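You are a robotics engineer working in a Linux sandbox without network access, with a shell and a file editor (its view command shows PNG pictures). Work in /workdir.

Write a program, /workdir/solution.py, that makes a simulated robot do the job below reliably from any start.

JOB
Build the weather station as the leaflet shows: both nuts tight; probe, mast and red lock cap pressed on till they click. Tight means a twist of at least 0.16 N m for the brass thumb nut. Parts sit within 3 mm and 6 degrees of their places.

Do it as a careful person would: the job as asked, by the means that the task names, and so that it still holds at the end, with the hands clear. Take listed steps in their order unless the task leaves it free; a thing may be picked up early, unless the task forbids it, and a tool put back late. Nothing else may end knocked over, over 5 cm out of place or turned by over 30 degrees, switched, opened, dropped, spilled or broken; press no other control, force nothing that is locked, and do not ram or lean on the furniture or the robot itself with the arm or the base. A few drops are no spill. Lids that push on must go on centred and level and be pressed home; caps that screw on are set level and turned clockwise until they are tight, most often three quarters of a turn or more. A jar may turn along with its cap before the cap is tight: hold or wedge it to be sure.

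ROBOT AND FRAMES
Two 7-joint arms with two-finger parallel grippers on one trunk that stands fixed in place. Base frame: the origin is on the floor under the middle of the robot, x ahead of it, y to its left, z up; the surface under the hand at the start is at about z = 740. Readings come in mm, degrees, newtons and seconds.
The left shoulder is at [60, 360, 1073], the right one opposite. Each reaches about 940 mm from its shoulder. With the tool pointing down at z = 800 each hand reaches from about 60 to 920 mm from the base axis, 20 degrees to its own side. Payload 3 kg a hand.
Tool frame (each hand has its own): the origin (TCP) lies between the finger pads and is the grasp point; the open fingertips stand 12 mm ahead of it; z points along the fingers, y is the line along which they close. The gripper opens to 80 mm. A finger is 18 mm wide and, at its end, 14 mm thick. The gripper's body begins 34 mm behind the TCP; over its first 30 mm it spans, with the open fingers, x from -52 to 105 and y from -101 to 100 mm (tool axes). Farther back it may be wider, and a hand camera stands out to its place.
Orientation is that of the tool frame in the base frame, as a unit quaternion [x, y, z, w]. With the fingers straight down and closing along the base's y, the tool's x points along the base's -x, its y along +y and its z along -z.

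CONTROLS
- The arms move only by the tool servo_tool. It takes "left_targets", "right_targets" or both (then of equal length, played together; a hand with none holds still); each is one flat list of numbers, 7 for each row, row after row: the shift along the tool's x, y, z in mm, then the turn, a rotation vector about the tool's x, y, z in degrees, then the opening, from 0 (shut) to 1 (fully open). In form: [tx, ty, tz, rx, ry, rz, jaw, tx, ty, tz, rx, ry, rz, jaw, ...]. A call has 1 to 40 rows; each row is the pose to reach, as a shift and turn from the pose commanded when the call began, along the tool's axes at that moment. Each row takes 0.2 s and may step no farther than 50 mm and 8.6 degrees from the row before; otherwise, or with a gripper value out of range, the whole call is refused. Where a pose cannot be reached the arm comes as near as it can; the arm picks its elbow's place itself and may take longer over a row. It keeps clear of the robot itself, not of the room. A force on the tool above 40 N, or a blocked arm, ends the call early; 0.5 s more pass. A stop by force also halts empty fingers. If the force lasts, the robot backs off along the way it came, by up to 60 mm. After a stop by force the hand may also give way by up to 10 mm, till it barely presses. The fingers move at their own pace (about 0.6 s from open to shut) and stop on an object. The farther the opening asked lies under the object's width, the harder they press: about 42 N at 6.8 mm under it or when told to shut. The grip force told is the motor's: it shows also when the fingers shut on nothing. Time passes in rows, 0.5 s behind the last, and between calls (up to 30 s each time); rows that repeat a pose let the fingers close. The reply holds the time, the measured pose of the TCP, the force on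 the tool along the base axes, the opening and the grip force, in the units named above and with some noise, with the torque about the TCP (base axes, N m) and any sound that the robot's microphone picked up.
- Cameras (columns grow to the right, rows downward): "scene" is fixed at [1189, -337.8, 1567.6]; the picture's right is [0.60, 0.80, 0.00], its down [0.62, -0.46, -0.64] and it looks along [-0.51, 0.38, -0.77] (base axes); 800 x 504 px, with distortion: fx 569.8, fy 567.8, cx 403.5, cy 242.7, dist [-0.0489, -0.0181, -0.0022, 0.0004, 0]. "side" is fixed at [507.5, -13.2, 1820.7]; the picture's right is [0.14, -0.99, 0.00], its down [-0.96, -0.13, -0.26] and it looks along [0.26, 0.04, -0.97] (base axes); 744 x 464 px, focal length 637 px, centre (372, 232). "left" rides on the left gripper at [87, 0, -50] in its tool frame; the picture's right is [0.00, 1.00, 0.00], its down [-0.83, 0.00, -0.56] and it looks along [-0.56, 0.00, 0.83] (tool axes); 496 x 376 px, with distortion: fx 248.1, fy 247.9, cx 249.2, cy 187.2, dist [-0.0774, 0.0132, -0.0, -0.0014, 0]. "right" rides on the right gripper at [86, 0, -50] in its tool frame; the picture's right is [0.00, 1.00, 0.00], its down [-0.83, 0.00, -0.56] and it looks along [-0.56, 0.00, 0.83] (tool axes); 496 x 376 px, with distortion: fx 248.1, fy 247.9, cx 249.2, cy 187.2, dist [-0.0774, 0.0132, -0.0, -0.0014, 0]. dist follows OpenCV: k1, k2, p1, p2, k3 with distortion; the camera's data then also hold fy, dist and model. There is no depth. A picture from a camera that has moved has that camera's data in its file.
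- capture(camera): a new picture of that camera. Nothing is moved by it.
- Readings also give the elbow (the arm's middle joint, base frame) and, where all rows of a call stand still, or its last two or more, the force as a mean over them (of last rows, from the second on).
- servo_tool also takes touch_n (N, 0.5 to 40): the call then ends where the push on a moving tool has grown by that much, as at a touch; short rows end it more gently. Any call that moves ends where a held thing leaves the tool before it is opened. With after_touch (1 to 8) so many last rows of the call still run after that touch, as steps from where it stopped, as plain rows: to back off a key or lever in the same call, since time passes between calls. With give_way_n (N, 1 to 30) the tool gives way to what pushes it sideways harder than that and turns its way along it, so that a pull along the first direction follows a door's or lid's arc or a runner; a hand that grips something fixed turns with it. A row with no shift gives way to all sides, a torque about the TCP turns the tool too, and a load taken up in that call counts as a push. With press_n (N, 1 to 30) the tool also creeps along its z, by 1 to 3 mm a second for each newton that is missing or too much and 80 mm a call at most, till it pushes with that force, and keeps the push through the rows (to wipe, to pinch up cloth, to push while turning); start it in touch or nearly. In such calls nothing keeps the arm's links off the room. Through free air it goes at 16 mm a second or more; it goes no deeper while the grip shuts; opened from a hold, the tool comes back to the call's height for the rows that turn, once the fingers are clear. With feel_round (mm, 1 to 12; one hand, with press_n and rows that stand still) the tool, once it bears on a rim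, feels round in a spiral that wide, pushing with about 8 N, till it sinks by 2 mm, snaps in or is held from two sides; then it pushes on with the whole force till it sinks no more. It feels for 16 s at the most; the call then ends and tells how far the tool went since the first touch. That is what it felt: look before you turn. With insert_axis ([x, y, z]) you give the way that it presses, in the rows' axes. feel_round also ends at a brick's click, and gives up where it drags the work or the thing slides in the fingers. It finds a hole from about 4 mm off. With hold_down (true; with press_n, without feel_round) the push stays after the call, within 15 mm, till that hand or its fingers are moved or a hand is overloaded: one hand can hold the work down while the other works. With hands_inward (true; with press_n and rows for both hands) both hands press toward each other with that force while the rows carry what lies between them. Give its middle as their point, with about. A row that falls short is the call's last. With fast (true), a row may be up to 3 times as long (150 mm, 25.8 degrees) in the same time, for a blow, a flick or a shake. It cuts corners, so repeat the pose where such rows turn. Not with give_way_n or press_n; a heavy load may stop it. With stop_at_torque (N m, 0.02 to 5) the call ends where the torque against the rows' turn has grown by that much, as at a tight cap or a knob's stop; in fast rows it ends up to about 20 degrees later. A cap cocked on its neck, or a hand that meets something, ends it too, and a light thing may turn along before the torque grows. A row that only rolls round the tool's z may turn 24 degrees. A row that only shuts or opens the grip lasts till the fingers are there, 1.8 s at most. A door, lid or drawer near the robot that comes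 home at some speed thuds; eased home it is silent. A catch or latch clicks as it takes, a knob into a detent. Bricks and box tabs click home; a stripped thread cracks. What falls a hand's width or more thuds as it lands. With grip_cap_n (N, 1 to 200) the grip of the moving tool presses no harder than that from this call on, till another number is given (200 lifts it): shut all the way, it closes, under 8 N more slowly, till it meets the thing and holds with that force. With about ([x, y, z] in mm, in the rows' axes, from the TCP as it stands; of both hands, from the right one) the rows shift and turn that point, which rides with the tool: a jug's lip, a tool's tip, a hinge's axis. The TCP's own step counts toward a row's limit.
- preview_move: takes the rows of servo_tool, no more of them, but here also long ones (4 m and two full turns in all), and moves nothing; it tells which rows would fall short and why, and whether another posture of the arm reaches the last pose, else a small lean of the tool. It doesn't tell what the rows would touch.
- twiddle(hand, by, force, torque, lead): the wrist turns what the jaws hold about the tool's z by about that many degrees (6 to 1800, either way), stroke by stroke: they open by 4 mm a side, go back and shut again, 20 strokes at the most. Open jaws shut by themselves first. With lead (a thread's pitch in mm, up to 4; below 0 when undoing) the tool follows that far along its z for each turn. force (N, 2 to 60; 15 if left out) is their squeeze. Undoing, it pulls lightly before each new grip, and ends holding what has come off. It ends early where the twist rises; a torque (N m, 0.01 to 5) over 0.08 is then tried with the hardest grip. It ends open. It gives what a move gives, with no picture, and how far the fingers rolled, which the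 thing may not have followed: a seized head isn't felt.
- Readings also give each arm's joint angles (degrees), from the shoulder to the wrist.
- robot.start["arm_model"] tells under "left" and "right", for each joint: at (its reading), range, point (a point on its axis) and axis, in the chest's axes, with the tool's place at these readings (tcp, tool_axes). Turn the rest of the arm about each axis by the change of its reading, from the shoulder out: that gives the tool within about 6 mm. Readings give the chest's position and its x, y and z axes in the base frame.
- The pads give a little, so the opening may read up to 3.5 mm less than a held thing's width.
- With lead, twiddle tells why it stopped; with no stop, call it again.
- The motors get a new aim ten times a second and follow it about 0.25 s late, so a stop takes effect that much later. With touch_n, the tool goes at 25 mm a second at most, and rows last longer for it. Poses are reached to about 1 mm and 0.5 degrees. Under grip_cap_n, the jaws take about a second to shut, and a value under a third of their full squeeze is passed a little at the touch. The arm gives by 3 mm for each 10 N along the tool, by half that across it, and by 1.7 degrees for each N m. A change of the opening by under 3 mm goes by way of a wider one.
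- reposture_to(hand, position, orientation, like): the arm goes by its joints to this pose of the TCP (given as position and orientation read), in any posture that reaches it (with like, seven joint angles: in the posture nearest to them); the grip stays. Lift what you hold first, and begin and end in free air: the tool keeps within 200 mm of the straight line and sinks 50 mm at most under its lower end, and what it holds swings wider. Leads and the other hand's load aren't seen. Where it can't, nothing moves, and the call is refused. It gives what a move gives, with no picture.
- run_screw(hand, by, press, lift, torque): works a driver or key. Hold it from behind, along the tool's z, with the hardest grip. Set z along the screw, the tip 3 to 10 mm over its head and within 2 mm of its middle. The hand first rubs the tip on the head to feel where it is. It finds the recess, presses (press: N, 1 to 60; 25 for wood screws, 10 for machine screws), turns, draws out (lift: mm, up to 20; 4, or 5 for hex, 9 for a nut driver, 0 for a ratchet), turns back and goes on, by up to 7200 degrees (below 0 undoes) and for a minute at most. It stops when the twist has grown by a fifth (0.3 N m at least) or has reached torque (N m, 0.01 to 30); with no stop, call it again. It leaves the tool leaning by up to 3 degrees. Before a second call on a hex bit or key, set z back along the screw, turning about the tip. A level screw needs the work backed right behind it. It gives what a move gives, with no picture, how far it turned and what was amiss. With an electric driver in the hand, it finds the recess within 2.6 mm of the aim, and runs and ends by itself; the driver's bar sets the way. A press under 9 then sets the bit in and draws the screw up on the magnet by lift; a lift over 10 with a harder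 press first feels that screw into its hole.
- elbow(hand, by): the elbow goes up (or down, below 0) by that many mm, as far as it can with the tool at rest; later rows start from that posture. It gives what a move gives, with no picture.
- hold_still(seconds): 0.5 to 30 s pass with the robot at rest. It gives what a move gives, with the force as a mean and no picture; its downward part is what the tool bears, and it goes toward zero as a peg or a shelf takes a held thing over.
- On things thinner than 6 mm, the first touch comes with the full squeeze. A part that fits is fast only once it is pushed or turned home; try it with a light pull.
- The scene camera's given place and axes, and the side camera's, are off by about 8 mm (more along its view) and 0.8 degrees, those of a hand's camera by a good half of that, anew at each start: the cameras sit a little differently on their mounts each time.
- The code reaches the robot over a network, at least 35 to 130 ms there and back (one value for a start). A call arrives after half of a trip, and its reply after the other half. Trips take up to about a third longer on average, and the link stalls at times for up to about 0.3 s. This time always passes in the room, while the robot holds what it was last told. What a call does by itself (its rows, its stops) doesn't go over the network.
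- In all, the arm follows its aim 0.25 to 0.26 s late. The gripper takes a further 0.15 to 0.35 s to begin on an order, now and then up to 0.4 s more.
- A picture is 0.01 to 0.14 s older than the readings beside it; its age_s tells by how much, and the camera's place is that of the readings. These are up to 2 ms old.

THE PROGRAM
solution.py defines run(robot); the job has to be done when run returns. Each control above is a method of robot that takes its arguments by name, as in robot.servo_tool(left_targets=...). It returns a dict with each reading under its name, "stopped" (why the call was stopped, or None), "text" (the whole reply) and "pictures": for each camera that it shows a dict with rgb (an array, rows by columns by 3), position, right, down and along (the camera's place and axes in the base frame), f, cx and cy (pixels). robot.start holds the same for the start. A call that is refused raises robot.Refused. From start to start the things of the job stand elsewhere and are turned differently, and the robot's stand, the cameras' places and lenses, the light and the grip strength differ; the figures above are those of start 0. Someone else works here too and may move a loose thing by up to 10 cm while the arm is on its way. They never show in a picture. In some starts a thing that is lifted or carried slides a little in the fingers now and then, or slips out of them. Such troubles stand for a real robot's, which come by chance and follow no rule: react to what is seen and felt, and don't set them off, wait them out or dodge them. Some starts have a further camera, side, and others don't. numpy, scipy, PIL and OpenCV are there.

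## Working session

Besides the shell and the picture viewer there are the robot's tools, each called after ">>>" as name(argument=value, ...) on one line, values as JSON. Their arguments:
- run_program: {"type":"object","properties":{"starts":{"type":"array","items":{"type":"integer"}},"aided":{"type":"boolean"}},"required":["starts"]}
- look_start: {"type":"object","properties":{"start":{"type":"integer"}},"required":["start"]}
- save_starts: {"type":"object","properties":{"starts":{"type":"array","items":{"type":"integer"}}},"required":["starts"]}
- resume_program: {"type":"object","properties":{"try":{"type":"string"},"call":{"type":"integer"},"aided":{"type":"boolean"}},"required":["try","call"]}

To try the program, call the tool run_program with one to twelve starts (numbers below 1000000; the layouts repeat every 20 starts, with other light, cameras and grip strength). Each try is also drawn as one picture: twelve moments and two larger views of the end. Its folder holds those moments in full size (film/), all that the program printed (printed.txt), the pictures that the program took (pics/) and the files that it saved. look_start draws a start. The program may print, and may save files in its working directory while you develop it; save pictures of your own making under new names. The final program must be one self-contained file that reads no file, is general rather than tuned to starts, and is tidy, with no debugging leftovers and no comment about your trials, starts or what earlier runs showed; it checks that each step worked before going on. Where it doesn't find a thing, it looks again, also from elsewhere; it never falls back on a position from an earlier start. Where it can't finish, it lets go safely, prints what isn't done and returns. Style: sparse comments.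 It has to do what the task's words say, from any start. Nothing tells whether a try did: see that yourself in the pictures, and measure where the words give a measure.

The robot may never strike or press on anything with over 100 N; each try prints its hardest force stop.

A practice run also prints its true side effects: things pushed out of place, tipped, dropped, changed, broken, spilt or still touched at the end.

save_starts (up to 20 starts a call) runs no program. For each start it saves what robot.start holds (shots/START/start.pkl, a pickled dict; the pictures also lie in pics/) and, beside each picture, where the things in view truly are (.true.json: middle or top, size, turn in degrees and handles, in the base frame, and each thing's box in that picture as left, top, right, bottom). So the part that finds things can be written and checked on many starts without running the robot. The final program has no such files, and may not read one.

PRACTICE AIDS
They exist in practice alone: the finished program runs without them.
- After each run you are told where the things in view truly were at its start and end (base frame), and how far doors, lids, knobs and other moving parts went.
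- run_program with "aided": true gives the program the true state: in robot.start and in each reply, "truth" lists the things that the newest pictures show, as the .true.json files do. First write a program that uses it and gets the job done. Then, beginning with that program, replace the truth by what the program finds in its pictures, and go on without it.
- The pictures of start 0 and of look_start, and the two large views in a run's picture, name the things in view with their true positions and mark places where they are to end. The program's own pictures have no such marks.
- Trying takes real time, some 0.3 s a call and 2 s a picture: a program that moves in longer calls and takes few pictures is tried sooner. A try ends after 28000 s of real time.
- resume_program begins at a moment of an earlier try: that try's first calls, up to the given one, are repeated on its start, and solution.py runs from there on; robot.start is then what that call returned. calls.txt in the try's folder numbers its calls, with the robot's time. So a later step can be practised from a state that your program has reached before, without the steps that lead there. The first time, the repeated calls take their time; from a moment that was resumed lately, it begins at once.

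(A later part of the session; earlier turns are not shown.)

```bash
cd /workdir; cat src/g_build.py
```

```text
# ---------------------------------------------------------------- the job

LOUVRE_PITCH = 17.0
STACK_BASE = 30.0
THREAD = 6.0        # how far a nut runs down, at 1 mm a turn


def is_seated(part, seat):
    offset = inv(seat) @ part.pose
    return (norm(offset[:3, 3]) < 2.8 and tilt_of(offset) < 7
            and (part.kind not in PERIOD or abs(wrap(yaw_of(offset), PERIOD[part.kind])) < 7))


class Builder(Bench):
    def close_on(self, grasp, part):
        arm = grasp.arm
        arm.grip(0)
        if not -grasp.slack < arm.opening - grasp.width < 2:
            raise Trouble(f'the {part.kind} is not between the fingers')
        hold, planned = inv(arm.pose) @ part.pose, inv(grasp.pose)
        hold[:3, :3], hold[1, 3] = planned[:3, :3], planned[1, 3]
        arm.load, arm.hold, arm.width = part, hold, arm.opening
        say('hold', hold[:3, 3], 'planned', planned[:3, 3])  # DEV

    def pick(self, grasp, part):
        arm = grasp.arm
        out = way_out(part.pose @ grasp.pose)
        self.make_way_for(arm)
        self.travel(arm, nudged(part.pose @ grasp.pose, 45 * out), min(grasp.width + grasp.spare, 80))
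        if not self.track([arm.look()], [part], 9):
            raise Trouble(f'the {part.kind} is not where it was')
        goal = part.pose @ grasp.pose
        if not arm.approach(goal, touch_n=8) and arm.pose[2, 3] > goal[2, 3] + 2:
            raise Trouble(f'the fingers met something above the {part.kind}')
        arm.trim(goal, 1.0)
        self.close_on(grasp, part)
        if not arm.shift(30 * UP, step=10):
            raise Trouble(f'the {part.kind} did not come up')

    def put_down(self, arm, pose):
        self.make_way_for(arm)
        self.travel(arm, nudged(pose, 25 * UP) @ inv(arm.hold))
        self.check_hold(arm, arm.look())
        arm.settle(nudged(pose, 15 * UP) @ inv(arm.hold))
        arm.approach(nudged(pose, -UP) @ inv(arm.hold), step=5, touch_n=3)
        if arm.load.kind in HOLDERS and arm.load.position[2] > pose[2, 3] + 4:
            arm.feel_in(8)
        arm.let_go()
        arm.shift(45 * UP)

    def resting_place(self, arm, home):
        """Where the load came from, if the hand still fits there, else a free spot."""
        part, room = arm.load, self.room([arm.load])
        grasp = Grasp(arm, inv(arm.hold), arm.width, OPEN_SLIGHTLY + 1)
        poses = [part.pose, tool_pose(part.position, yaw_of(self.board)) @ arm.hold]
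        if home is not None:
            if can_work(arm, home @ grasp.pose, 0.5) and room.allows(arm, home @ grasp.pose, arm.width + 3, 0, -0.5):
                return home
            poses.insert(0, home)
        for pose in poses:
            for spot in free_spots(Part(part.kind, pose), grasp, room, range(0, 360, 45)):
                return spot
        raise Stuck(f'there is no room to put the {part.kind} down')

    def free_hands(self, home=None):
        for arm in self.arms:
            if arm.load:
                arm.grip(0)
                self.put_down(arm, self.resting_place(arm, home))
            elif arm.jaw == 0:
                arm.let_go()

    def check_hold(self, arm, view):
        """Measures how the load sits in the fingers: as gripped, slid down, or swung about the pads; False if unseen."""
        part, pads = arm.load, view.tool @ frame((0, 0, PAD), (90, 0, 0))
        closing = pads[:3, 2]
        sight, down = unit(across(part.middle - view.eye, closing)), unit(across(-UP, closing))
        swing = np.r_[np.radians(np.cross(closing, part.position - pads[:3, 3])), closing]
        slides, swings = np.arange(0, 10, 0.5), np.arange(-60, 61)
        lopsided = abs(np.cross(part.middle - pads[:3, 3], closing)[2]) > 10
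        trials = []
        for doubt, way, shifts, turns in ((0, np.cross(closing, sight), np.arange(-1.5, 2, 0.5), (0,)),
                                          (0.03, down, (-0.4, 0, 0.4), swings) if lopsided else (0.04, down, slides, (0,)),
                                          (0.14, down, slides, range(-24, 25, 2))):
            part.pose = view.tool @ arm.hold
            hunt([view], [part], box(shifts, (-0.5, 0, 0.5), (0,)) @ [way, closing, UP], yaws=turns, pivot=pads)
            body = Body([part], [*np.c_[[sight * 0.3, way, closing * 0.4], np.zeros((3, 3))], swing * (len(turns) > 1)])
            fit([view], [body])
            score = likeness([view], [part], by_colour=False) or 0
            trials.append((score - doubt, nudged(part.pose, -0.3 * body.travel[0] * sight)))   # range is not measured
        score, pose = max(trials, key=lambda trial: trial[0])
        say('check_hold', [round(t[0], 2) for t in trials], (inv(view.tool) @ pose - arm.hold)[:3, 3], turn_of(inv(view.tool) @ pose @ inv(arm.hold)))  # DEV
        if score > 0.2:
            arm.hold = inv(view.tool) @ pose
        part.pose = view.tool @ arm.hold
        return score > 0.2

    def pass_on(self, plan, part):
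        giver, taker = plan.take.arm, plan.put.arm
        self.travel(giver, plan.meeting @ plan.take.pose)
        self.check_hold(giver, giver.look())
        if apart(giver.hold, inv(plan.take.pose)) > 15:
            raise Trouble(f'the {part.kind} has shifted in the fingers')
        stand_off = part.pose @ plan.put.pose @ at(z=-STAND_OFF)
        self.travel(taker, stand_off, plan.put.width + OPEN_WIDE)
        view, fingers = taker.look(), hand_parts(giver.pose, giver.opening)[1:]
        hunt([view], [part], lattice(4) @ view.pose[:3, :3].T, fingers)
        fit([view], [Body([part], FREE * [1, 1, 1, 1.5, 1.5, 1.5])], fingers)
        say('passing', likeness([view], [part], fingers), (inv(giver.pose @ giver.hold) @ part.pose)[:3, 3], turn_of(inv(giver.pose @ giver.hold) @ part.pose))  # DEV
        goal = part.pose @ plan.put.pose
        try:
            if not taker.approach(goal, touch_n=6):
                raise Trouble('the hands did not meet as planned')
            taker.trim(goal, 1.0)
            self.close_on(plan.put, part)
        except Trouble:
            taker.grip(plan.put.width + OPEN_WIDE)
            taker.move(stand_off)
            raise
        giver.load = None
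        giver.grip(plan.take.width + OPEN_WIDE)
        giver.move(giver.aim @ at(z=-STAND_OFF), step=20)
        self.make_way_for(taker)

    def lower(self, arm, seat):
        """Lets the load down on the seat, feeling for the way in where it catches; True once it is home."""
        part = arm.load
        clicking = part.kind in CLICKING

        def height():
            say('height', round(part.position[2] - seat[2, 3], 1), 'off', part.position[:2] - seat[:2, 3], arm.clicked)  # DEV
            return part.position[2] - seat[2, 3]

        arm.clicked = False
        for _ in range(4):
            arm.shift((-0.5 - height()) * UP, step=5, touch_n=4)
            caught = height()
            if caught > 1.5:
                arm.feel_in(20 if clicking else 8)
            if height() < 1.5 or arm.clicked or (not arm.stopped and height() > max(4, caught - 3)):
                break
        if clicking and -5 < height() < 3.5:
            for force in (20, 28):
                if not arm.clicked:
                    arm.push(force)
            if not arm.clicked:
                arm.clicked = not arm.shift(6 * UP, step=2, touch_n=3)      # unheard, but it holds against a pull
        return arm.clicked and height() < 6 if clicking else height() < 1.5

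    def insert(self, plan, seat, entry):
        """Brings the load over seat() and fits it; entry is the height at which the two first meet."""
        arm, part = plan.put.arm, plan.put.arm.load

        def over(height):
            return nudged(levelled(seat()), height * UP)

        for attempt, nearer in enumerate((0, 1.5, -1.5, 0)):      # the range from the camera is known least well
            self.travel(arm, arm.drawn_in(over(entry + 22) @ inv(arm.hold)))
            view = arm.look()
            if not self.check_hold(arm, view) and attempt:
                break
            if not self.track_station([view], steady=not attempt):
                self.find_station(arm)
                continue
            first, last = (over(height) @ inv(arm.hold) for height in (entry + 3, plan.release))
            if not (arm.reaches(first) and self.room([part]).allows(arm, last, arm.opening, -1, -1)):
                break
            arm.settle(nudged(first, nearer * unit(across(view.eye - part.position, UP))))
            if self.lower(arm, over(plan.release)):
                dragged = across(part.position - seat()[:3, 3], UP)
                for other in self.built if norm(dragged) > 4 else ():
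                    other.pose = nudged(other.pose, dragged)
                return
            if not arm.shift((over(entry + 15)[2, 3] - part.position[2]) * UP, step=5, touch_n=8):
                arm.let_go()        # jammed; pulling harder would take the station apart
                arm.shift(45 * UP)
                break
            if attempt == 1:
                self.find_station(arm)
        raise Trouble(f'the {part.kind} does not go on')

    def square_rotor(self, arm):
        """Turns the rotor, by the cup just fitted, back in line with the foot."""
        rotor = [part for part in self.built if part.kind in ROTOR]
        axis, error = at(*rotor[0].position), wrap(yaw_of(arm.load.pose) - yaw_of(self.built[0].pose), 120)
        turns = [axis @ at(yaw=-error * s) @ inv(axis) for s in np.linspace(0, 1, int(abs(error) / 4) + 2)[1:]]
        room = self.room([arm.load, *rotor])
        if abs(error) > 3 and all(arm.reaches(turn @ arm.aim) and room.allows(arm, turn @ arm.aim, 20, 3) for turn in turns):
            arm.follow([turn @ arm.aim for turn in turns + turns[-1:]])
            for part in rotor:
                part.pose = turns[-1] @ part.pose

    def confirm(self, arm, part, seat):
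        """Whether a picture shows the part, just let go, sitting on seat()."""
        arm.shift(50 * UP, step=20, pause=2)
        views = [arm.look()]
        for _ in range(2):
            part.pose = seat()
            self.track_station(views, added=[part])
            things = self.things([part])
            fit(views, [Body([part], np.diag([1, 1, 0.7, 1, 1, 2 * (part.kind in PERIOD)]))], things)
            score = likeness(views, [part], things) or 0
            say('placed', part.kind, round(score, 2), (inv(seat()) @ part.pose)[:3, 3], round(tilt_of(part.pose), 1), round(yaw_of(inv(seat()) @ part.pose), 1))  # DEV
            if score > 0.65 * SURE[part.kind] and is_seated(part, seat()):
                return True
            if len(views) == 1:
                views = self.views_of(part.middle, 150, arm)
        return False

    def carry_station(self, shift):
        grasp = station_grasp(self.arms, self.built, self.room(self.built), shift)
        if not grasp:
            raise Trouble('there is no way to grip the station')
        arm, foot = grasp.arm, self.built[0]
        say('carry', shift, arm.side, grasp.pose[:3, 3], round(180 - tilt_of(grasp.pose)))  # DEV
        self.make_way_for(arm)
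        self.travel(arm, foot.pose @ grasp.pose @ at(z=-55), grasp.width + grasp.spare)
        if not self.track_station([arm.look()]):
            raise Trouble('the station is not where it was')
        if not arm.approach(foot.pose @ grasp.pose, touch_n=8):
            arm.move(arm.aim @ at(z=-40), step=20)
            raise Trouble('the fingers met something above the station')
        arm.grip(0)
        start = arm.pose[:3, 3]
        if arm.shift(10 * UP, step=4) and arm.shift(shift, step=8):
            arm.shift(-10 * UP, step=3, pause=2)
        arm.grip(grasp.width + grasp.spare)
        for part in self.built:
            part.pose = nudged(part.pose, across(arm.pose[:3, 3] - start, UP))
        arm.move(arm.aim @ at(z=-55), step=20, pause=3)
        if not self.track([arm.look()], self.built, 10):
            self.find_station(arm)

    def make_room(self, part):
        """Carries the station away from a part that it keeps the hands from; False if that would not help."""
        foot, room = self.built[0], self.room(self.built)
        shifts = []
        for heading in range(0, 360, 30):
            ways = [length * at(yaw=heading)[:3, 0] for length in range(20, 170, 10)]
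            shifts += list(itertools.takewhile(lambda way: can_slide(foot, room, way), ways))[-1:]
        for shift in sorted(shifts, key=lambda way: -norm((foot.position + way - part.middle)[:2]))[:7]:
            after = self.room([part, *self.built], shifted(self.built, shift))
            if (next(Planner(self.arms, part, [], after, after).any_grasps(), None)
                    and station_grasp(self.arms, self.built, room, shift)):
                self.berth = foot.position if self.berth is None else self.berth
                self.carry_station(shift)
                return True
        return False

    def way_back(self):
        return across(self.berth - self.built[0].position, UP)

    def return_station(self):
        if self.berth is not None and can_slide(self.built[0], self.room(self.built), self.way_back()):
            self.carry_station(self.way_back())
            if norm(self.way_back()) < 12:
                self.berth = None

    def choose(self, kind, seats, whim):
        """The nearest part of the kind that there is a plan for, to fit it or to move it out of its corner."""
        parts = sorted((part for part in self.loose if part.kind == kind),
                       key=lambda part: (tilt_of(part.pose) > 20, norm((part.position - seats[0][:3, 3])[:2])))
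        station, keep_free = self.built, []
        if self.berth is not None:
            station = shifted(self.built, self.way_back())
            keep_free = station + shifted(self.built[:1], self.way_back() / 2)
            seats = [nudged(seat, self.way_back()) for seat in seats]
        for part in parts:
            say('\n=== plan', kind, part.position, round(tilt_of(part.pose)))  # DEV
            planner = Planner(self.arms, part, seats, self.room(), self.room([part]), whim)
            plan = ((not keep_free and planner.plan())
                    or planner.aside(self.room([part], keep_free), self.room([part, *self.built], station)))
            if plan:
                return part, plan
        return parts[0], None

    def mount(self, kind, base, places, entry):
        """Fits a part of the kind on one of the places of base, picking up after any mishap; returns the part."""
        def seats():
            return [base.pose @ place for place in places]

        def seat():
            return base.pose @ chosen

        part = home = None
        cornered = False
        self.left.clicked = self.right.clicked = False
        for failures in range(12):
            try:
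                if part:
                    self.free_hands(home)
                    self.search(part, home, seats, entry, 0.5 if cornered or failures % 4 == 3 else 0.27)
                    fast = kind not in CLICKING or self.left.clicked or self.right.clicked
                    if fast and any(is_seated(part, pose) for pose in seats()):
                        break
                part, plan = self.choose(kind, [levelled(pose) for pose in seats()], failures)
                home = part.pose
                if not plan:
                    if not self.make_room(part):
                        if cornered:
                            raise Stuck(f'there is no way to grip the {kind}')
                        cornered = True     # or it was a mistaken sighting
                    continue
                chosen = levelled(inv(base.pose) @ plan.place)
                self.pick(plan.take, part)
                if not plan.put:
                    home = plan.place
                    self.put_down(plan.take.arm, home)
                    self.return_station()
                    continue
                if plan.meeting is not None:
                    self.pass_on(plan, part)
                self.insert(plan, seat, entry)
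                if kind == 'cup':
                    self.square_rotor(plan.put.arm)
                plan.put.arm.let_go()
                if self.confirm(plan.put.arm, part, seat):
                    break
                if kind in CLICKING:        # the click vouches for it where the pictures do not
                    part.pose = seat()
                    break
            except Trouble as trouble:
                print('Trying again:', trouble)
                say('TROUBLE', trouble)  # DEV
        else:
            raise Stuck(f'the {kind} could not be fitted')
        if kind != 'cup':
            part.pose = levelled(part.pose)
        self.loose.remove(part)
        self.built.append(part)
        return part

    def tighten(self, nut):
        """Runs the nut down with a light grip, then turns it with a hard one until it resists well over 0.16 N m."""
        arm = self.left
        down = self.last('roof').position[2] + 12

        def stroke_start():
            pose = tool_pose(nut.position + (GRIPS['nut'][0].pose[2, 3] + PAD) * UP)
            return pose @ at(yaw=-120 - arm.twist(pose))

        self.make_way_for(arm)
        self.travel(arm, nudged(stroke_start(), 45 * UP), 30)
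        if not self.track_station([arm.look()]):
            raise Trouble('the station is not where it was')
        running, torque, stops = True, 0.25, 0
        for stroke in range(30):
            if not arm.approach(stroke_start(), **({} if stroke else {'touch_n': 6})):
                raise Trouble('the fingers did not get round the nut')
            arm.grip(19 if running else 0)
            if not 18 < arm.opening < 24:
                raise Trouble('the nut is not between the fingers')
            if running:
                running = arm.roll(238, stop_at_torque=0.1, give_way_n=1.5)
            elif not arm.roll(50, 2, stop_at_torque=torque):
                stops += 'torque' in arm.stopped
            else:       # the fingers slid before they reached the torque, or the nut is not down yet
                torque, running = max(torque - 0.03, 0.175), abs(arm.moment[2]) < 0.06
            turned = arm.twist(arm.pose) + 120
            say('stroke', stroke, turned, running, torque, stops)  # DEV
            shift = (arm.pose[:3, 3] - nut.position) * [0.4, 0.4, 0]
            for part in self.built:
                part.pose = nudged(part.pose, shift)
            nut.pose = at_height(nut.pose, max(nut.position[2] - turned / 360, down))
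            arm.grip(30)
            if stops == 2:
                break
            arm.roll(-120 - arm.twist(arm.aim))
        else:
            raise Stuck('a nut does not come tight')
        rod = at(min(RODS, key=lambda x: norm(moved(self.built[0].pose, np.array([x, 0, 0])) - nut.position)))
        if not self.confirm(arm, nut, lambda: at_height(self.built[0].pose @ rod, down)):
            raise Trouble('a nut is not down on the roof')

    def draw_foot_near(self):
        """Carries the foot towards the robot, so that a hand pointing straight down reaches both rods."""
        foot, room = self.built[0], self.room(self.built)
        far_rod, distance = foot.pose @ tool_pose((SPAN, 0, ROD_TOP), 90), 0
        while (self.left.stretch(at(-distance) @ far_rod) > (660 if distance < 30 else 700 if distance < 42 else 712)
               and can_slide(foot, room, np.array([-distance - 2, 0, 0]))):
            distance += 2
        if distance:
            self.carry_station(np.array([-distance, 0, 0]))

    def persist(self, step, *arguments):
        for tries_left in (2, 1, 0):
            try:
                return step(*arguments)
            except Trouble as trouble:
                if not tries_left:
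                    raise
                print('Trying again:', trouble)
                say('TROUBLE', trouble)  # DEV
                self.free_hands()
                if self.built:
                    self.find_station(self.left)

    def build(self):
        """Does the job, and yields the name of each step once it is done."""
        self.persist(self.survey)
        self.persist(self.draw_foot_near)
        foot = self.built[0]
        self.mount('probe', foot, [at(z=28)], 12)
        yield 'probe'
        for i, kind in enumerate(['plate'] * 5 + ['roof']):
            height = STACK_BASE + i * LOUVRE_PITCH
            self.mount(kind, foot, [at(z=height)], ROD_TOP - height)
            yield kind
        for x in RODS:
            self.persist(self.tighten, self.mount('nut', foot, [at(x, 0, height + 12 + THREAD)], 6))
            yield 'nut'
        mast = self.mount('mast', self.last('roof'), [at(z=12)], 10)
        yield 'mast'
        self.mount('bearing', mast, [at(z=41.5)], 28.5)
        yield 'bearing'
        hub = self.mount('hub', mast, [at(z=48.5, yaw=yaw_of(foot.pose) - yaw_of(mast.pose))], 21.5)
        yield 'hub'
        sockets = [at(yaw=angle) @ at(SOCKET_RADIUS, 0, 12) for angle in THIRDS]
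        while sockets:
            sockets.sort(key=lambda socket: (hub.pose @ socket)[:2, 3] @ (0.3, -1))     # the right hand's side last
            cup = self.mount('cup', hub, sockets, 10)
            sockets = [socket for socket in sockets if apart(hub.pose @ socket, cup.pose) > 60]
            yield 'cup'
        self.mount('cap', hub, [at(z=12.5)], 9)
        yield 'cap'

    def stand_clear(self):
        for step in [self.free_hands] * 2 + [functools.partial(self.travel, arm, arm.rest) for arm in self.arms]:
            try:
                step()
            except (Trouble, Stuck) as trouble:
                print('While standing clear:', trouble)


def run(robot):
    builder = Builder(robot)
    to_do = collections.Counter(COUNT) - collections.Counter(['foot'])
    try:
        for kind in builder.build():
            to_do[kind] -= 1
            say('DONE', kind)  # DEV
    except (Trouble, Stuck) as trouble:
        print('Stopped:', trouble)
    builder.stand_clear()
    left = ', '.join(f'{count} x {kind}' for kind, count in to_do.items() if count)
    print(f'Not done: {left}' if left else 'The weather station is built.')
```

```bash
cd /workdir; cat src/c_view.py
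```

```text
# ---------------------------------------------------------------- pictures

def camera_pose(picture):
    pose = frame(picture['position'])
    axes = np.array([picture['right'], picture['down'], picture['along']]).T
    pose[:3, :3] = Rotation.from_matrix(axes).as_matrix()
    return pose


def doubled(normals):
    """Directions as vectors of twice their angle, so that opposite ones count as the same."""
    x, y = normals.T
    return np.array([x * x - y * y, 2 * x * y]).T


class Camera:
    """A hand camera: its given mount, and the correction found by calibration."""

    def __init__(self, mount):
        self.mount = mount
        self.grey = None
        self.correct(np.zeros(9))

    def correct(self, fix):
        self.fix = fix      # shift, turn, then cx, cy and f
        self.offset = frame(fix[:3], fix[3:6])


class View:
    def __init__(self, picture, camera, tool, opening):
        self.camera = camera
        self.tool = tool
        self.given = tool @ camera.mount
        self.fingers = [Part('finger', pose, FINGER) for pose in finger_poses(self.tool, opening)]
        self.focal = np.array([picture['f'], picture.get('fy', picture['f'])], float)
        self.centre = np.array([picture['cx'], picture['cy']]) - 0.5
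        self.dist = np.array(picture.get('dist', [0] * 5), float)
        self.rgb = cv2.GaussianBlur(np.asarray(picture['rgb'], np.float32), (0, 0), 0.7)
        self.size = np.array(self.rgb.shape[1::-1])
        if camera.grey is None:
            camera.grey = np.median(self.rgb[50:240, 60:-60].reshape(-1, 3), 0)
        soft = np.log(cv2.GaussianBlur(self.rgb, (0, 0), 0.6) + 20)
        gx, gy = (cv2.Sobel(soft, -1, dx, 1 - dx) / 8 for dx in (1, 0))
        xx, yy, xy = (gx * gx).sum(2), (gy * gy).sum(2), (gx * gy).sum(2)
        scale = cv2.dilate(xx + yy, np.ones((5, 5))) + 0.04 ** 2
        self.grain = np.dstack([xx - yy, 2 * xy]) / scale[..., None]

    @property
    def pose(self):
        return self.given @ self.camera.offset

    @property
    def eye(self):
        return self.pose[:3, 3]

    def project(self, points):
        pose, fix = self.pose, self.camera.fix
        local = (points - pose[:3, 3]) @ pose[:3, :3]
        depth = np.maximum(local[..., 2], 1)
        x, y = (local[..., 0] / depth).clip(-2, 2), (local[..., 1] / depth).clip(-2, 2)
        k1, k2, p1, p2, _ = self.dist
        r2 = np.minimum(x * x + y * y, 2.5)
        gain = 1 + k1 * r2 + k2 * r2 * r2
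        flat = np.stack([x * gain + 2 * p1 * x * y + p2 * (r2 + 2 * x * x),
                         y * gain + 2 * p2 * x * y + p1 * (r2 + 2 * y * y)], -1)
        return flat * (self.focal + fix[8]) + self.centre + fix[6:8]

    def sample(self, image, pixels):
        columns, rows = np.rint(pixels).astype(int).clip(0, self.size - 1).T
        return image[rows.T, columns.T]

    def tint(self, colour, pixels):
        logs = np.log(self.sample(self.rgb, pixels) / self.camera.grey + 0.08)
        return COLOURS[colour][0](logs[..., 0] - logs[..., 1], logs[..., 1] - logs[..., 2], logs.max(-1))

    def sees(self, points, things=()):
        """Which points lie in the picture, behind neither the hand nor the things."""
        pixels = self.project(points)
        eye = self.eye
        seen = ((pixels > 4) & (pixels < self.size - [5, 16])).all(1)
        seen &= (points - eye) @ self.pose[:3, 2] > 15
        if not seen.any():
            return seen
        blockers = self.fingers + list(things)
        sight = points[seen] - eye
        towards = np.array([thing.middle for thing in blockers]) - eye
        aside = (towards ** 2).sum(1) - ((sight @ towards.T) ** 2 / (sight ** 2).sum(1)[:, None]).max(0)
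        for thing, squared in zip(blockers, aside):
            if squared < (thing.shape.radius + 2) ** 2:
                back = inv(thing.pose)
                margin = 1.5 if thing.kind == 'finger' else -0.4
                seen[seen] = ~thing.shape.hides(moved(back, points[seen]), moved(back, eye), margin)
        return seen

    def outline(self, part, things=()):
        """The part's visible edge points, their normals in the picture and their lengths in pixels."""
        edges = part.shape.outline(moved(inv(part.pose), self.eye))
        points = moved(part.pose, edges[:, :3])
        seen = self.sees(points, [part] + [t for t in things if t is not part])
        points, edges = points[seen], edges[seen]
        run = (self.project(points + 0.1 * edges[:, 3:6] @ part.pose[:3, :3].T) - self.project(points)) * 10
        length = norm(run, axis=1) + 1e-9
        return points, run[:, ::-1] * [1, -1] / length[:, None], length * edges[:, 6]

    def edge_match(self, points, normals, weights):
        """How well edges of the picture run along the points; these may come in batches."""
        return (self.sample(self.grain, self.project(points)) * doubled(normals)).sum(-1) @ weights

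    def without(self, things):
        """A copy, less the edges that the known things explain."""
        twin = copy.copy(self)
        twin.grain = self.grain.copy()
        for thing in things:
            points, normals, lengths = self.outline(thing, things)
            half = normals[:, ::-1] * [-0.5, 0.5] * lengths[:, None]
            strokes = [*zip(self.project(points) - half, self.project(points) + half)]
            for solid in thing.shape.solids:
                points = moved(thing.pose, solid.cloud)
                if solid.colour and ((points - self.eye) @ self.pose[:3, 2]).min() > 15:
                    hull = cv2.convexHull(self.project(points).astype(np.float32))[:, 0]
                    strokes += zip(hull, np.roll(hull, 1, 0))
            known = np.zeros_like(twin.grain)
            for a, b in strokes:
                cv2.line(known, *np.rint([a, b]).astype(int).tolist(), (-doubled(unit(b - a))).tolist(), 5)
            twin.grain -= known * np.maximum((known * twin.grain).sum(2, keepdims=True), 0)
        return twin

    def blurred(self):
        twin = copy.copy(self)
        twin.grain = cv2.GaussianBlur(self.grain, (0, 0), 1.5)
        return twin

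    def find_edges(self, pixels, normals, reach):
        """The distance along each normal to the best edge within reach, and its contrast."""
        steps = np.arange(-np.ceil(reach) - 1.5, np.ceil(reach) + 1.6, 0.5)
        line = (pixels[:, None] + normals[:, None] * steps[:, None]).astype(np.float32)
        profile = cv2.remap(self.rgb, line[..., 0], line[..., 1], cv2.INTER_CUBIC,
                            borderMode=cv2.BORDER_REPLICATE)
        slope = norm(profile[:, 2:] - profile[:, :-2], axis=2)
        left, mid, right = slope[:, :-2], slope[:, 1:-1], slope[:, 2:]
        steps = steps[2:-2]
        contrast = mid * ((mid >= left) & (mid > right)) / (profile[:, 2:-2].mean(2) + 20)
        best = np.arange(len(pixels)), np.argmax(np.sqrt(contrast) * np.exp(-0.5 * (steps / reach) ** 2), 1)
        bend = np.minimum(left[best] - 2 * mid[best] + right[best], -1e-6)
        return steps[best[1]] + (0.25 * (left[best] - right[best]) / bend).clip(-0.5, 0.5), contrast[best]


FLAT = np.eye(6)[[0, 1, 5]]     # freedoms: shifts in mm, then turns in degrees, along the base axes
SLIDE = np.eye(6)[:2]
FREE = np.eye(6)
FIX_SPREAD = np.array([6, 6, 6, 0.7, 0.7, 0.7, 1.5, 1.5, 1.0])


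class Body:
    """Parts that move as one during a fit; each row of freedoms is a motion of one expected spread."""

    def __init__(self, parts, freedoms):
        self.parts = parts
        self.freedoms = np.asarray(freedoms, float).reshape(-1, 6)
        self.travel = np.zeros(len(self.freedoms))

    def step(self, amounts):
        self.travel += amounts
        motion = amounts @ self.freedoms
        change = nudged(self.parts[0].pose, motion[:3], motion[3:]) @ inv(self.parts[0].pose)
        for part in self.parts:
            part.pose = change @ part.pose


def fit(views, bodies, things=(), reaches=(3, 2, 1.5, 1.5), camera=None, rise=0.0):
    """Moves the bodies until their outlines lie on the pictures' edges; returns the share that do.

    With a camera, its correction is fitted as well, and the bodies' common height within about rise.
    """
    ends = np.cumsum([0] + [len(body.freedoms) for body in bodies])
    share = 0.0
    for reach in reaches:
        rows, misses, weights = [], [], []
        for view, (i, body) in itertools.product(views, enumerate(bodies)):
            for part in body.parts:
                points, normals, lengths = view.outline(part, things)
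                if len(points) < 4:
                    continue
                pixels = view.project(points)
                miss, contrast = view.find_edges(pixels, normals, reach)
                pull = np.stack([((view.project(points + 0.05 * axis) - pixels) * normals).sum(1) * 20
                                 for axis in np.eye(3)], 1)
                swing = np.radians(np.cross(points - body.parts[0].position, pull))
                row = np.zeros((len(points), ends[-1] + (10 if camera else 0)))
                row[:, ends[i]:ends[i + 1]] = np.c_[pull, swing] @ body.freedoms.T
                if camera:
                    axes = view.pose[:3, :3]
                    zoom = ((pixels - view.centre) / view.focal * normals).sum(1)
                    row[:, -10:-1] = FIX_SPREAD * np.c_[
                        -pull @ axes, -np.radians(np.cross(points - view.eye, pull)) @ axes, normals, zoom]
                    row[:, -1] = pull[:, 2] * rise
                rows.append(row)
                misses.append(np.where(contrast > 0.04, miss, 99))
                weights.append(np.c_[lengths, np.minimum(lengths, 3) * np.minimum(contrast / 0.2, 1)])
        if not rows:
            return 0.0
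        rows, misses, (lengths, weights) = np.vstack(rows), np.concatenate(misses), np.vstack(weights).T
        prior = np.concatenate([body.travel for body in bodies]
                               + ([camera.fix / FIX_SPREAD, [0]] if camera else []))
        step = np.zeros(len(prior))
        for _ in range(6):
            trust = weights / (1 + ((misses - rows @ step) / (0.2 + reach / 4)) ** 2) ** 2
            step = np.linalg.solve(rows.T @ (rows * trust[:, None]) + np.eye(len(step)),
                                   rows.T @ (trust * misses) - prior)
        for i, body in enumerate(bodies):
            body.step(step[ends[i]:ends[i + 1]])
        if camera:
            camera.correct(camera.fix + step[-10:-1] * FIX_SPREAD)
            for part in (part for body in bodies for part in body.parts):
                part.pose = nudged(part.pose, step[-1] * rise * UP)
        share = lengths @ (np.abs(misses - rows @ step) < 1.0) / lengths.sum()
    return share


def hunt(views, parts, shifts, things=(), yaws=(0,), pivot=None):
    """Shifts the parts, and turns them about the pivot's z, to where their outlines match best; returns the match."""
    pivot = at(*parts[0].position) if pivot is None else pivot
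    start = [part.pose for part in parts]
    best, best_change = -1.0, np.eye(4)
    for yaw in yaws:
        change = pivot @ at(yaw=yaw) @ inv(pivot)
        for part, pose in zip(parts, start):
            part.pose = change @ pose
        match, length = np.zeros(len(shifts)), 0.0
        for view in views:
            points, normals, lengths = map(np.concatenate, zip(*[view.outline(p, [*parts, *things]) for p in parts]))
            if lengths.sum() > 25:
                some = slice(None, None, 1 + len(points) // 120)
                weights = lengths[some] * lengths.sum() / lengths[some].sum()
                match += view.edge_match(points[some] + shifts[:, None], normals[some], weights)
                length += lengths.sum()
        if length and match.max() / length > best:
            best, best_change = match.max() / length, frame(shifts[match.argmax()]) @ change
    for part, pose in zip(parts, start):
        part.pose = best_change @ pose
    return best


def calibrate(camera, views, parts, rise):
    """Corrects the camera's mount from views of the same parts; returns the change in their height."""
    sightings = []
    for view, (i, part) in itertools.product(views, enumerate(parts)):
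        trial = Part(part.kind, part.pose)
        if view.sees(part.middle[None])[0] and hunt([view], [trial], lattice(20)) > 0.35:
            sightings.append((view, i, part.middle, view.project(trial.middle)))
    if len(sightings) < 8:
        raise Trouble('too few parts in view to calibrate the camera')

    def misses(x):
        camera.correct(np.r_[x[:3], np.zeros(6)])
        shifts = np.c_[x[4:].reshape(-1, 2), np.full(len(parts), x[3] * rise / 8)]
        return np.concatenate([view.project(middle + shifts[i]) - pixel for view, i, middle, pixel in sightings]
                              + [x / 8])

    height = parts[0].position[2]
    x = least_squares(misses, np.zeros(4 + 2 * len(parts)), loss='soft_l1').x
    x = least_squares(misses, x, loss='cauchy').x
    camera.correct(np.r_[x[:3], np.zeros(6)])
    for part, shift in zip(parts, x[4:].reshape(-1, 2)):
        part.pose = nudged(part.pose, (*shift, x[3] * rise / 8))
    share = fit(views, [Body([part], FLAT * 5) for part in parts], parts, (4, 3, 2, 1.5, 1.5), camera, rise)
    if share < 0.5:
        raise Trouble('the camera could not be calibrated')
    return parts[0].position[2] - height


def evidence(views, parts, things=(), by_colour=True):
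    """How many pixels of the parts' outlines the pictures bear out, and how many are in sight."""
    matched = length = 0.0
    tints = {}
    for view, part in itertools.product(views, parts):
        points, normals, lengths = view.outline(part, [*parts, *things])
        matched += view.edge_match(points, normals, lengths) if len(points) else 0
        length += lengths.sum()
        for solid in (solid for solid in part.shape.solids if solid.colour and by_colour and len(parts) < 3):
            some = slice(None, None, 1 + len(solid.skin) // 120)
            points = moved(part.pose, solid.skin[some])
            sight, facing = view.eye - points, 0.15 if solid.colour == 'seal' else 0.5
            points = points[(solid.normals[some] @ part.pose[:3, :3].T * sight).sum(1) > facing * norm(sight, axis=1)]
            points = points[view.sees(points, [*parts, *things])]
            tints.setdefault(solid.colour, []).extend(view.tint(solid.colour, view.project(points)))
    if any(len(values) > 4 and np.percentile(values, 60) < COLOURS[colour][1] for colour, values in tints.items()):
        return 0.0, length
    return matched, length


def likeness(views, parts, things=(), by_colour=True):
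    """How well the pictures show the parts where they are posed, 0 to 1; None if they are out of sight."""
    matched, length = evidence(views, parts, things, by_colour)
    return matched / length if length >= 40 else None


def spots(view, part, middle, reach, things, count):
    """Poses about middle, turned and slid from the part's, where its colour stands out in its shape."""
    colour = part.shape.solids[0].colour
    centre = moved(part.pose, part.shape.middles[0])
    pieces = [moved(part.pose, s.cloud) - centre for s in part.shape.solids if s.colour == colour]
    whole = np.vstack(pieces)
    pitch = np.clip(part.shape.radius / 14, 2, 4)
    half = int(norm(whole[:, :2], axis=1).max() / pitch) + 5
    aim = (view.eye + 180 * view.pose[:3, 2])[:2]
    low, high = np.maximum(np.subtract(middle, reach), aim - 190), np.minimum(np.add(middle, reach), aim + 190)
    if (low >= high).any():
        return []
    xs, ys = (np.arange(a - half * pitch, b + half * pitch, pitch) for a, b in zip(low, high))
    grid = box(xs, ys, (centre[2],))
    seen = view.sees(grid + (grid - view.eye) / 2, things).reshape(len(xs), -1).astype(np.float32)
    tint = view.tint(colour, view.project(grid)).reshape(seen.shape).astype(np.float32) * seen
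    if tilt_of(part.pose) % 175 > 5:
        yaws = np.arange(0, 360, 10)
    else:
        yaws = np.arange(0, 1 if part.kind == 'hub' else PERIOD.get(part.kind, 1), 10)
    scores = []
    for yaw in yaws:
        inside = np.zeros((2 * half + 1,) * 2, np.float32)
        for piece in pieces:
            corners = np.rint(moved(at(yaw=yaw), piece)[:, 1::-1] / pitch).astype(np.int32) + half
            cv2.fillConvexPoly(inside, cv2.convexHull(corners), 1)
        means = []
        for mask in (inside, cv2.dilate(inside, np.ones((7, 7))) - inside):
            total, cover = (cv2.filter2D(image, -1, mask / mask.sum(), borderType=cv2.BORDER_CONSTANT)
                            for image in (tint, seen))
            means.append(np.where(cover > 0.3, total / (np.abs(cover) + 1e-6), np.nan))
        scores.append(np.nan_to_num(means[0] - means[1]))
    score, turn = np.max(scores, 0), np.argmax(scores, 0)
    score[:half] = score[-half:] = score[:, :half] = score[:, -half:] = 0
    poses = []
    while len(poses) < count and score.max() > 0.1:
        i, j = np.unravel_index(score.argmax(), score.shape)
        poses.append(at(xs[i], ys[j], 0, yaws[turn[i, j]]) @ at(*-centre[:2]) @ part.pose)
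        score[np.hypot(xs[:, None] - xs[i], ys - ys[j]) < max(16, 0.8 * np.ptp(whole, axis=0)[:2].min())] = 0
    return poses


def overlaps(part, things):
    body = part.shape.cloud[part.shape.cloud[:, 2] >= 0]        # pins and pegs go into things
    core = moved(part.pose, np.vstack([part.shape.middles[:1], body[::4]]))
    return any(thing.shape.gap(moved(inv(thing.pose), core)) < -2.5 for thing in things)


def find(views, kind, rest, middle, reach, things, count=1):
    """Candidates (likeness, part) for count parts of that kind lying as rest does, best first."""
    in_holder = kind in HOLDERS and kind != 'bearing' and tilt_of(rest) < 5
    found = []
    for view in views:
        sure = [part for score, part in found if score > 0.35]
        if len(sure) >= count:
            break
        for pose in spots(view, Part(kind, rest), middle, reach, [*things, *sure], count - len(sure) + 2):
            parts = [Part(kind, pose)]
            parts += [holder_of(parts[0])] if in_holder else []
            if kind == 'hub':
                hunt([view], parts, lattice(6), things, range(0, 120, 5))
            elif kind in PERIOD or tilt_of(rest) > 5:
                hunt([view], parts, lattice(9, 1.5), things, range(-9, 10, 3))
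            else:
                hunt([view], parts, lattice(20 if in_holder else 3 if kind == 'bearing' else 8), things)
            if (likeness([view], parts, things) or 0) > 0.15:
                fit(views, [Body(parts, FLAT * 4)], things, (3, 1.5))
                score = likeness(views, parts, things) or 0.0
                rivals = [item for item in found if overlaps(parts[0], [item[1]])]
                if score > max([0.15] + [item[0] for item in rivals]) and not overlaps(parts[0], things):
                    found = [item for item in found if item not in rivals] + [(score, parts[0])]
    return sorted(found, key=lambda item: -item[0])


def resting_poses(kind):
    """The ways in which a part lies on a level surface at height 0."""
    x, y, z = np.eye(3)
    downs = {'plate': (-z, z), 'roof': (-z, z), 'cup': (-y, y), 'hub': (-z,), 'probe': (x,), 'mast': (x, -z),
             'cap': (-z, x, z), 'nut': (-z, z, x, unit(x - z))}.get(kind, (-z, x))
    cloud = SHAPES[kind].cloud
    faces = ConvexHull(cloud).equations
    poses = []
    for down in downs:
        if kind in PERIOD:
            down = max(faces[faces[:, :3] @ down > 0.92], key=lambda face: face[:3] @ cloud.mean(0) + face[3])[:3]
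        axis = np.cross(down, -UP) + 1e-6 * x
        pose = frame(turn=unit(axis) * np.degrees(np.arccos(np.clip(-down[2], -1, 1))))
        poses.append(nudged(pose, -moved(pose, cloud)[:, 2].min() * UP))
    return poses


def turned(part, turn):
    """The part's pose after a turn about its middle, along its own axes."""
    return part.pose @ frame(part.shape.middle, turn) @ frame(-part.shape.middle)


def tumble(views, part, board, things):
    """Tips and shifts the part, in ever smaller steps, for as long as its outline matches better."""
    def settle(trial, span, pitch):
        rise = -clearance(board, trial)
        heights = np.arange(max(rise - 1, -2 * span), max(rise, 0) + 2 * span, pitch)
        return hunt(views, [trial], lattice(span, pitch, heights), things)

    best = settle(part, 12, 2.4)
    axes = np.eye(3)[:3 if part.kind in PERIOD else 2]
    for angle in np.array([1, 1, 0.5, 0.5, 0.25]) * min(28, 900 / part.shape.radius):
        for axis in axes:
            for trial in [Part(part.kind, turned(part, axis * angle * way)) for way in (1, -1)]:
                score = settle(trial, 4, 2)
                if score > best:
                    best, part.pose = score, trial.pose


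def tidy_pose(part):
    """Of the poses that a symmetric part cannot be told apart in, the one that is easiest to plan with."""
    pose = part.pose
    if part.kind in REVERSIBLE and pose[2, 2] < 0:
        pose = pose @ frame((0, 0, REVERSIBLE[part.kind]), (180, 0, 0))
    if part.kind not in PERIOD:
        x, y, _ = (1e-4, 0, 1) @ pose[:3, :3]
        pose = pose @ at(yaw=np.degrees(np.arctan2(y, x)))
    return pose


def oddities(views, board, middle, reach, things, count):
    """Points about middle where the views show edges that nothing known explains."""
    steps = np.arange(-reach, reach, 4)
    grid = box(middle[0] + steps, middle[1] + steps, (0,))
    grid[:, 2] = ground(board, grid) + 7
    total = cover = 0
    for view in views:
        seen = (view.sees(grid, things) & on_table(board, grid)).reshape(len(steps), -1).astype(np.float32)
        edges = norm(view.sample(view.grain, view.project(grid)), axis=1).reshape(seen.shape)
        total = total + cv2.GaussianBlur(edges * seen, (0, 0), 2)
        cover = cover + cv2.GaussianBlur(seen, (0, 0), 2)
    score, points = (total / (cover + 0.6)).ravel(), []
    while len(points) < count and score.max() > 0.03:
        points.append(grid[score.argmax()])
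        score[norm(grid - points[-1], axis=1) < 28] = 0
    return points


def lies_freely(part, board, things):
    """Whether the part rests on something without sinking into anything."""
    cloud = part.cloud()
    propped = any(thing.shape.gap(moved(inv(thing.pose), cloud)) < 3 for thing in things)
    return (-1.5 - part.shape.radius / 40 < clearance(board, part) < (200 if propped else 3) and not overlaps(part, things)
            and on_table(board, cloud.mean(0)))


def rough_poses(views, rough, kind, middle, reach, board, things):
    """Yields resting poses of the kind, fitted loosely to whatever stands out about middle."""
    shape, rests = SHAPES[kind], resting_poses(kind)
    lying = Part(kind, nudged(rests[0], board[2, 3] * UP))
    points = [moved(pose, shape.middles[0]) for view in views for pose in spots(view, lying, middle, reach, things, 3)]
    points += oddities(rough, board, middle, reach, things, 5) if shape.radius < 50 else []
    for (i, point), rest in itertools.product(enumerate(points), rests):
        if on_table(board, point) and all(norm((point - other)[:2]) > 9 for other in points[:i]):
            plane = at(*point[:2], ground(board, point))
            for quarter in range(0, PERIOD.get(kind, 1) if abs(rest[2, 2]) > 0.99 else 360, 90):
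                part = Part(kind, plane @ at(*-moved(rest, shape.middles[0])[:2]) @ rest)
                yaws = range(quarter, quarter + 90, 15 if shape.radius < 50 else 9)
                hunt(rough, [part], lattice(12, 3, (0, 7, 14)), things, yaws, plane)
                yield part.pose


def refinements(views, rough, start, board, things):
    """Yields (doubt, part): the start fitted as it lies, and tipped in any way."""
    level = Part(start.kind, start.pose)
    if abs(clearance(board, level)) < 4:
        level.pose = nudged(level.pose, -clearance(board, level) * UP)
    fit(views, [Body([level], FLAT * [3, 3, 3, 6, 6, 6])], things)
    yield 0.0, level
    for flip in (0, 180) if start.kind in LOUVRES else (0,):
        part = Part(start.kind, turned(start, (flip, 0, 0)))
        tumble(rough, part, board, things)
        start.pose = part.pose = tidy_pose(part)
        fit(views, [Body([part], FREE * [3, 3, 3, 6, 6, 6])], things)
        yield 0.05, part


def find_fallen(views, kind, middle, reach, board, things, guesses=(), shelves=()):
    """The (likeness, part) that best shows a part of that kind lying in any way about middle.

    Shelves are points on other things that it may have landed on.
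    """
    if not views:
        return 0.0, None
    bare = [view.without([*things, Part('board', board, BOARD_RIM)]) for view in views]
    rough = [view.blurred() for view in bare]
    poses = list(rough_poses(views, rough, kind, middle, reach, board, things))
    for shelf in shelves:
        poses += rough_poses([], rough, kind, shelf[:2], 64, at_height(board, shelf[2]), things)
    starts = [Part(kind, tidy_pose(Part(kind, pose))) for pose in poses]
    scores = [hunt(rough, [part], lattice(3, 1.5, (0, 3, 6)), things, (-5, 0, 5),
                   at(*moved(part.pose, part.shape.middles[0]))) for part in starts]
    say('    starts', len(starts), [(round(float(scores[i]), 2), starts[i].middle.round().tolist()) for i in np.argsort(scores)[::-1][:5]])  # DEV
    tried, found = [], [(0.0, 0.0, None)]
    for start in [Part(kind, pose) for pose in guesses] + [starts[i] for i in np.argsort(scores)[::-1]]:
        if len(tried) < 9 and all(apart(tidy_pose(start), pose) > 20 for pose in tried) and likeness(views, [start], things):
            tried.append(tidy_pose(start))
            for doubt, part in refinements(views, rough, start, board, things):
                part.pose = tidy_pose(part)
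                if lies_freely(part, board, things):
                    matched, length = evidence(bare, [part], things)
                    score = matched / (length + 40)
                    found.append(((score - doubt) * np.sqrt(length), score, part))
                say('    try', doubt, round(likeness(views, [part], things) or 0, 2), round(likeness(bare, [part], things) or 0, 2), part.middle.round(), round(tilt_of(part.pose)), round(clearance(board, part), 1), found[-1][2] is part and round(found[-1][0], 1))  # DEV
    return max(found, key=lambda item: item[0])[1:]


def find_threaded(views, kind, seats, entry, board, things):
    """The (likeness, part) that best shows a part of that kind on one of the seats, or caught on the way down."""
    trials = [Part(kind, nudged(seat, height * UP)) for seat in seats for height in np.arange(0, entry + 3, 3)]
    level = max(trials, key=lambda trial: hunt(views, [trial], lattice(1), things))
    tipped = Part(kind, level.pose)
    tumble([view.without(things).blurred() for view in views], tipped, board, things)
    found = []
    for doubt, part in ((0, level), (0.04, tipped)):
        fit(views, [Body([part], FREE * [1, 1, 2, 4, 4, 2])], things)
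        found.append(((likeness(views, [part], things) or 0.0) - doubt, part))
    return max(found, key=lambda item: item[0])
```

```bash
cd /workdir; sed -n 1015,1062p runs/027_start6/log.txt | cut -c1-230; echo ......; sed -n 1155,1182p runs/027_start6/log.txt | cut -c1-230
```

```text
  1286.7 r 3  [753.3 56.2 919.1] e[-0.3 0.4 0.9] r0.4 F[-0.8 -0.2 -0.3] Mz0.02 op24.9 el-208 q30,52,0,65,3,51,-14
  1288.2 r 5  [752.4 57.4 968.8] e[-1.2 1.6 0.6] r0.4 F[-0.2 -0.4 0.6] Mz0.02 op24.9 el-212 q30,49,0,63,3,56,-14
  pic 104 right drift 0.94
track foot 10 [(0.54), (0.54)] [0.25 0.38 0.  ] 0.04
placed mast 0.59 [-0.44  0.44 -0.34] 0.50 -0.00
DONE mast
TESTCARRY bearing [755.17  57.94 748.95]
carry [-50. 130.   0.] left [ 32.73   0.   126.46] 6
  1297.5 r 16  [591.4 -342.0 1019.0] e[1.4 -2.0 -1.0] r0.4 F[-1.5 -0.2 -0.3] Mz0.01 op24.9 el-360 q15,0,-13,126,0,53,2
  1302.0 l 19  [754.0 21.2 931.4] e[0.4 1.7 1.3] r0.6 F[0.1 -0.5 0.3] Mz0.00 op77.8 el229 q24,54,6,56,-11,73,-61
  pic 105 left drift 0.59
track foot 10 [(0.57), (0.57)] [-0.22  0.32  0.  ] -0.07
  1306.0 l 3 touch=8 [754.6 25.3 875.9] e[1.2 0.3 0.9] r0.7 F[0.9 0.3 0.9] Mz-0.01 op77.8 el229 q23,57,6,59,-11,67,-60
  1307.8 l 3  [753.7 25.4 875.4] e[0.3 0.4 0.4] r0.7 F[-4.0 0.0 1.6] Mz0.01 op57.3 el230 q23,57,6,59,-11,67,-60
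  1308.9 l 3  [754.8 26.2 879.7] e[1.4 1.2 -5.3] r0.9 F[-0.9 0.9 -13.1] Mz0.11 op57.6 el232 q23,56,6,59,-11,67,-60
  1313.1 l 18  [716.8 151.5 914.8] e[13.4 -3.5 29.8] r6.1 F[12.2 -0.2 32.9] Mz0.23 op57.8 el296 q14,32,6,97,-12,47,-64
  1314.3 l 3  [714.4 149.1 911.3] e[-2.4 -2.4 -3.5] r1.2 F[2.3 -2.6 5.1] Mz-0.07 op73.0 el294 q14,33,6,97,-13,48,-64 #1: the force on the tool passed its limit at 40 N (the readings are from after the stop)
  1316.1 l 6  [707.9 147.9 959.4] e[-1.7 3.8 -6.5] r0.8 F[1.1 0.3 0.6] Mz0.01 op78.2 el297 q14,28,6,96,-12,54,-65
  pic 106 left drift 0.84
track foot 10 [(-0.01), (-0.01)] [ 0.16 -0.05  0.  ] 0.24
  1319.6 l 8  [716.4 202.6 1022.9] e[-0.6 2.0 -0.3] r0.6 F[0.3 0.6 -0.3] Mz0.03 op78.2 el314 q10,26,6,90,-11,67,-74
  pic 107 left drift 0.68
  1323.3 l 14  [698.5 186.8 1023.1] e[0.5 -1.3 -0.1] r0.3 F[0.2 0.0 0.5] Mz-0.01 op78.2 el297 q17,27,-2,86,0,75,-5
  pic 108 left drift 0.60
  1327.1 l 14  [697.3 148.6 1019.2] e[0.1 -0.8 -0.1] r0.5 F[0.4 0.2 0.3] Mz-0.03 op78.2 el278 q28,25,-11,92,6,64,75
  pic 109 left drift 0.81
track foot 10 [(0.02), (0.02)] [ 0.3  -0.05  0.  ] 0.69
track foot 10 [(0.41), (0.42)] [ 1.14 -1.48  0.  ] 2.48
TESTCARRY [785.79  72.47 748.95] -65.93
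carry [-30.62 -14.53   0.  ] left [-24.11   0.   125.16] 36
  1362.8 l 25  [762.3 125.2 916.5] e[-0.5 1.2 -2.1] r0.3 F[0.2 1.1 -0.4] Mz-0.05 op78.2 el343 q-2,38,21,97,34,29,-81
  pic 110 left drift 0.73
track foot 10 [(0.51), (0.5)] [-0.73  0.13  0.  ] -0.89
  1366.8 l 3 touch=8 [773.6 93.6 873.6] e[-2.1 -0.8 -1.1] r0.4 F[-0.5 -0.2 0.3] Mz-0.04 op78.2 el327 q1,46,21,91,32,27,-80
  1368.6 l 3  [775.2 94.5 874.1] e[-0.5 0.1 -0.6] r0.6 F[1.9 0.3 0.4] Mz-0.08 op57.1 el326 q1,46,21,91,32,27,-80
  1369.8 l 3  [775.3 93.2 879.0] e[-0.4 -1.2 -5.7] r1.0 F[-0.3 1.0 -12.7] Mz-0.01 op57.6 el323 q2,45,20,90,31,28,-79
  1371.4 l 5  [745.2 79.2 885.0] e[0.1 -0.7 0.3] r0.8 F[-0.4 0.2 -14.9] Mz-0.03 op57.2 el323 q1,41,22,98,34,24,-80
  1373.2 l 6  [745.1 81.8 883.1] e[0.0 1.9 8.4] r0.9 F[-3.4 5.0 -1.0] Mz-0.15 op57.2 el329 q-0,42,24,98,34,24,-81
  1375.4 l 3  [744.8 81.9 883.2] e[-0.3 2.0 8.5] r1.0 F[0.3 0.4 -1.2] Mz-0.01 op78.3 el329 q-0,42,24,98,34,24,-81
  1377.2 l 6  [732.1 108.3 919.1] e[-0.3 -1.3 -0.1] r0.3 F[-1.3 -0.6 0.7] Mz0.01 op78.3 el340 q-3,35,24,104,35,26,-82
  pic 111 left drift 0.71
track foot 10 [(0.27), (0.51)] [-4.74 10.79  0.  ] -0.88
TESTCARRY [749.92  70.8  748.95] -67.71

=== plan bearing [760.57 -72.93 754.95] 0
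direct right lean 12 lift 4.49 yaw 120 90 release 0 cost 16.50
  1383.7 l 18  [590.9 338.3 1021.7] e[0.9 -1.7 1.7] r0.7 F[-0.3 0.2 0.6] Mz0.00 op78.3 el358 q-2,1,4,125,0,55,2
  1388.0 r 17  [761.5 -73.1 816.0] e[2.2 0.6 0.2] r0.5 F[-0.3 0.0 0.0] Mz0.03 op38.0 el-249 q22,50,-0,84,2,33,-9
......
close bearing 0.31 [757.5  -28.68 752.45] [0. 0. 1.]

=== plan bearing [757.5  -28.68 748.95] 0
carry [  0. 160.   0.] left [ 32.73   0.   126.46] 6
  1547.9 r 16  [591.7 -339.9 1022.5] e[1.7 0.1 2.5] r0.3 F[0.3 -0.1 0.5] Mz-0.02 op79.8 el-354 q28,1,-26,126,0,54,2
  1551.8 l 15  [766.6 34.3 930.2] e[0.8 -1.0 0.1] r0.5 F[-0.2 0.6 0.0] Mz-0.01 op78.3 el228 q23,61,6,43,-9,81,-38
  pic 125 left drift 0.59
track foot 10 [(0.53), (0.53)] [-0.22 -0.19  0.  ] -0.12
  1555.5 l 3 touch=8 [762.9 40.8 874.9] e[0.1 -0.1 -0.5] r0.7 F[0.5 0.1 0.1] Mz0.02 op78.3 el234 q22,61,6,52,-10,73,-38
  1557.6 l 3  [763.0 40.9 874.9] e[0.2 0.0 -0.5] r0.5 F[0.4 0.1 -0.1] Mz0.02 op57.3 el234 q22,61,6,52,-10,73,-38
  1558.8 l 3  [763.7 41.8 878.9] e[0.9 0.9 -6.5] r0.6 F[-0.5 1.0 -13.9] Mz0.00 op57.4 el232 q22,60,6,52,-9,73,-38
  1563.6 l 21  [765.1 200.1 900.5] e[2.3 -0.8 15.1] r1.2 F[-3.4 3.2 18.2] Mz-0.20 op64.5 el306 q10,44,6,77,-9,63,-49
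  1566.1 l 3  [765.6 196.6 905.4] e[0.5 -3.5 4.9] r0.6 F[0.6 -2.3 4.0] Mz-0.03 op77.7 el301 q10,44,6,77,-9,63,-49
  1567.9 l 6  [764.7 196.6 939.0] e[-3.3 0.9 -16.2] r1.1 F[0.4 0.1 1.1] Mz-0.01 op77.7 el306 q10,42,6,76,-9,67,-48
  pic 126 left drift 0.36
track foot 10 [(0.02), (0.02)] [-0.87  1.58  0.  ] -0.37
  1571.4 l 10  [754.0 244.2 1023.7] e[-0.3 -0.6 0.5] r0.3 F[0.1 0.1 0.6] Mz0.00 op77.7 el328 q5,31,9,82,-13,69,-78
  pic 127 left drift 0.83
  1575.0 l 13  [735.9 231.1 1023.9] e[0.7 -1.2 0.7] r0.4 F[0.6 -0.6 -0.2] Mz-0.01 op77.7 el316 q11,32,0,78,-1,77,-8
  pic 128 left drift 0.30
  1578.6 l 14  [735.1 192.7 1019.7] e[0.7 -0.8 0.4] r0.1 F[0.2 0.0 0.2] Mz0.02 op77.7 el289 q22,29,-10,86,6,66,71
  pic 129 left drift 0.57
track foot 10 [(0.0), (0.01)] [0.2  0.62 0.  ] -1.63
track foot 10 [(0.11), (0.13)] [-0.29  0.04 -0.  ] -0.32
TROUBLE the station is not to be seen
  1611.7 l 12  [588.7 338.5 1020.1] e[-1.3 -1.5 0.1] r0.3 F[0.3 0.9 0.5] Mz-0.02 op77.7 el355 q12,0,-10,126,0,53,2
  1616.7 r 21  [759.1 -47.9 880.1] e[-0.4 0.5 -3.1] r0.4 F[1.1 0.2 0.1] Mz0.00 op79.8 el-215 q30,56,-7,61,-2,67,-68
  pic 130 right drift 1.44
```

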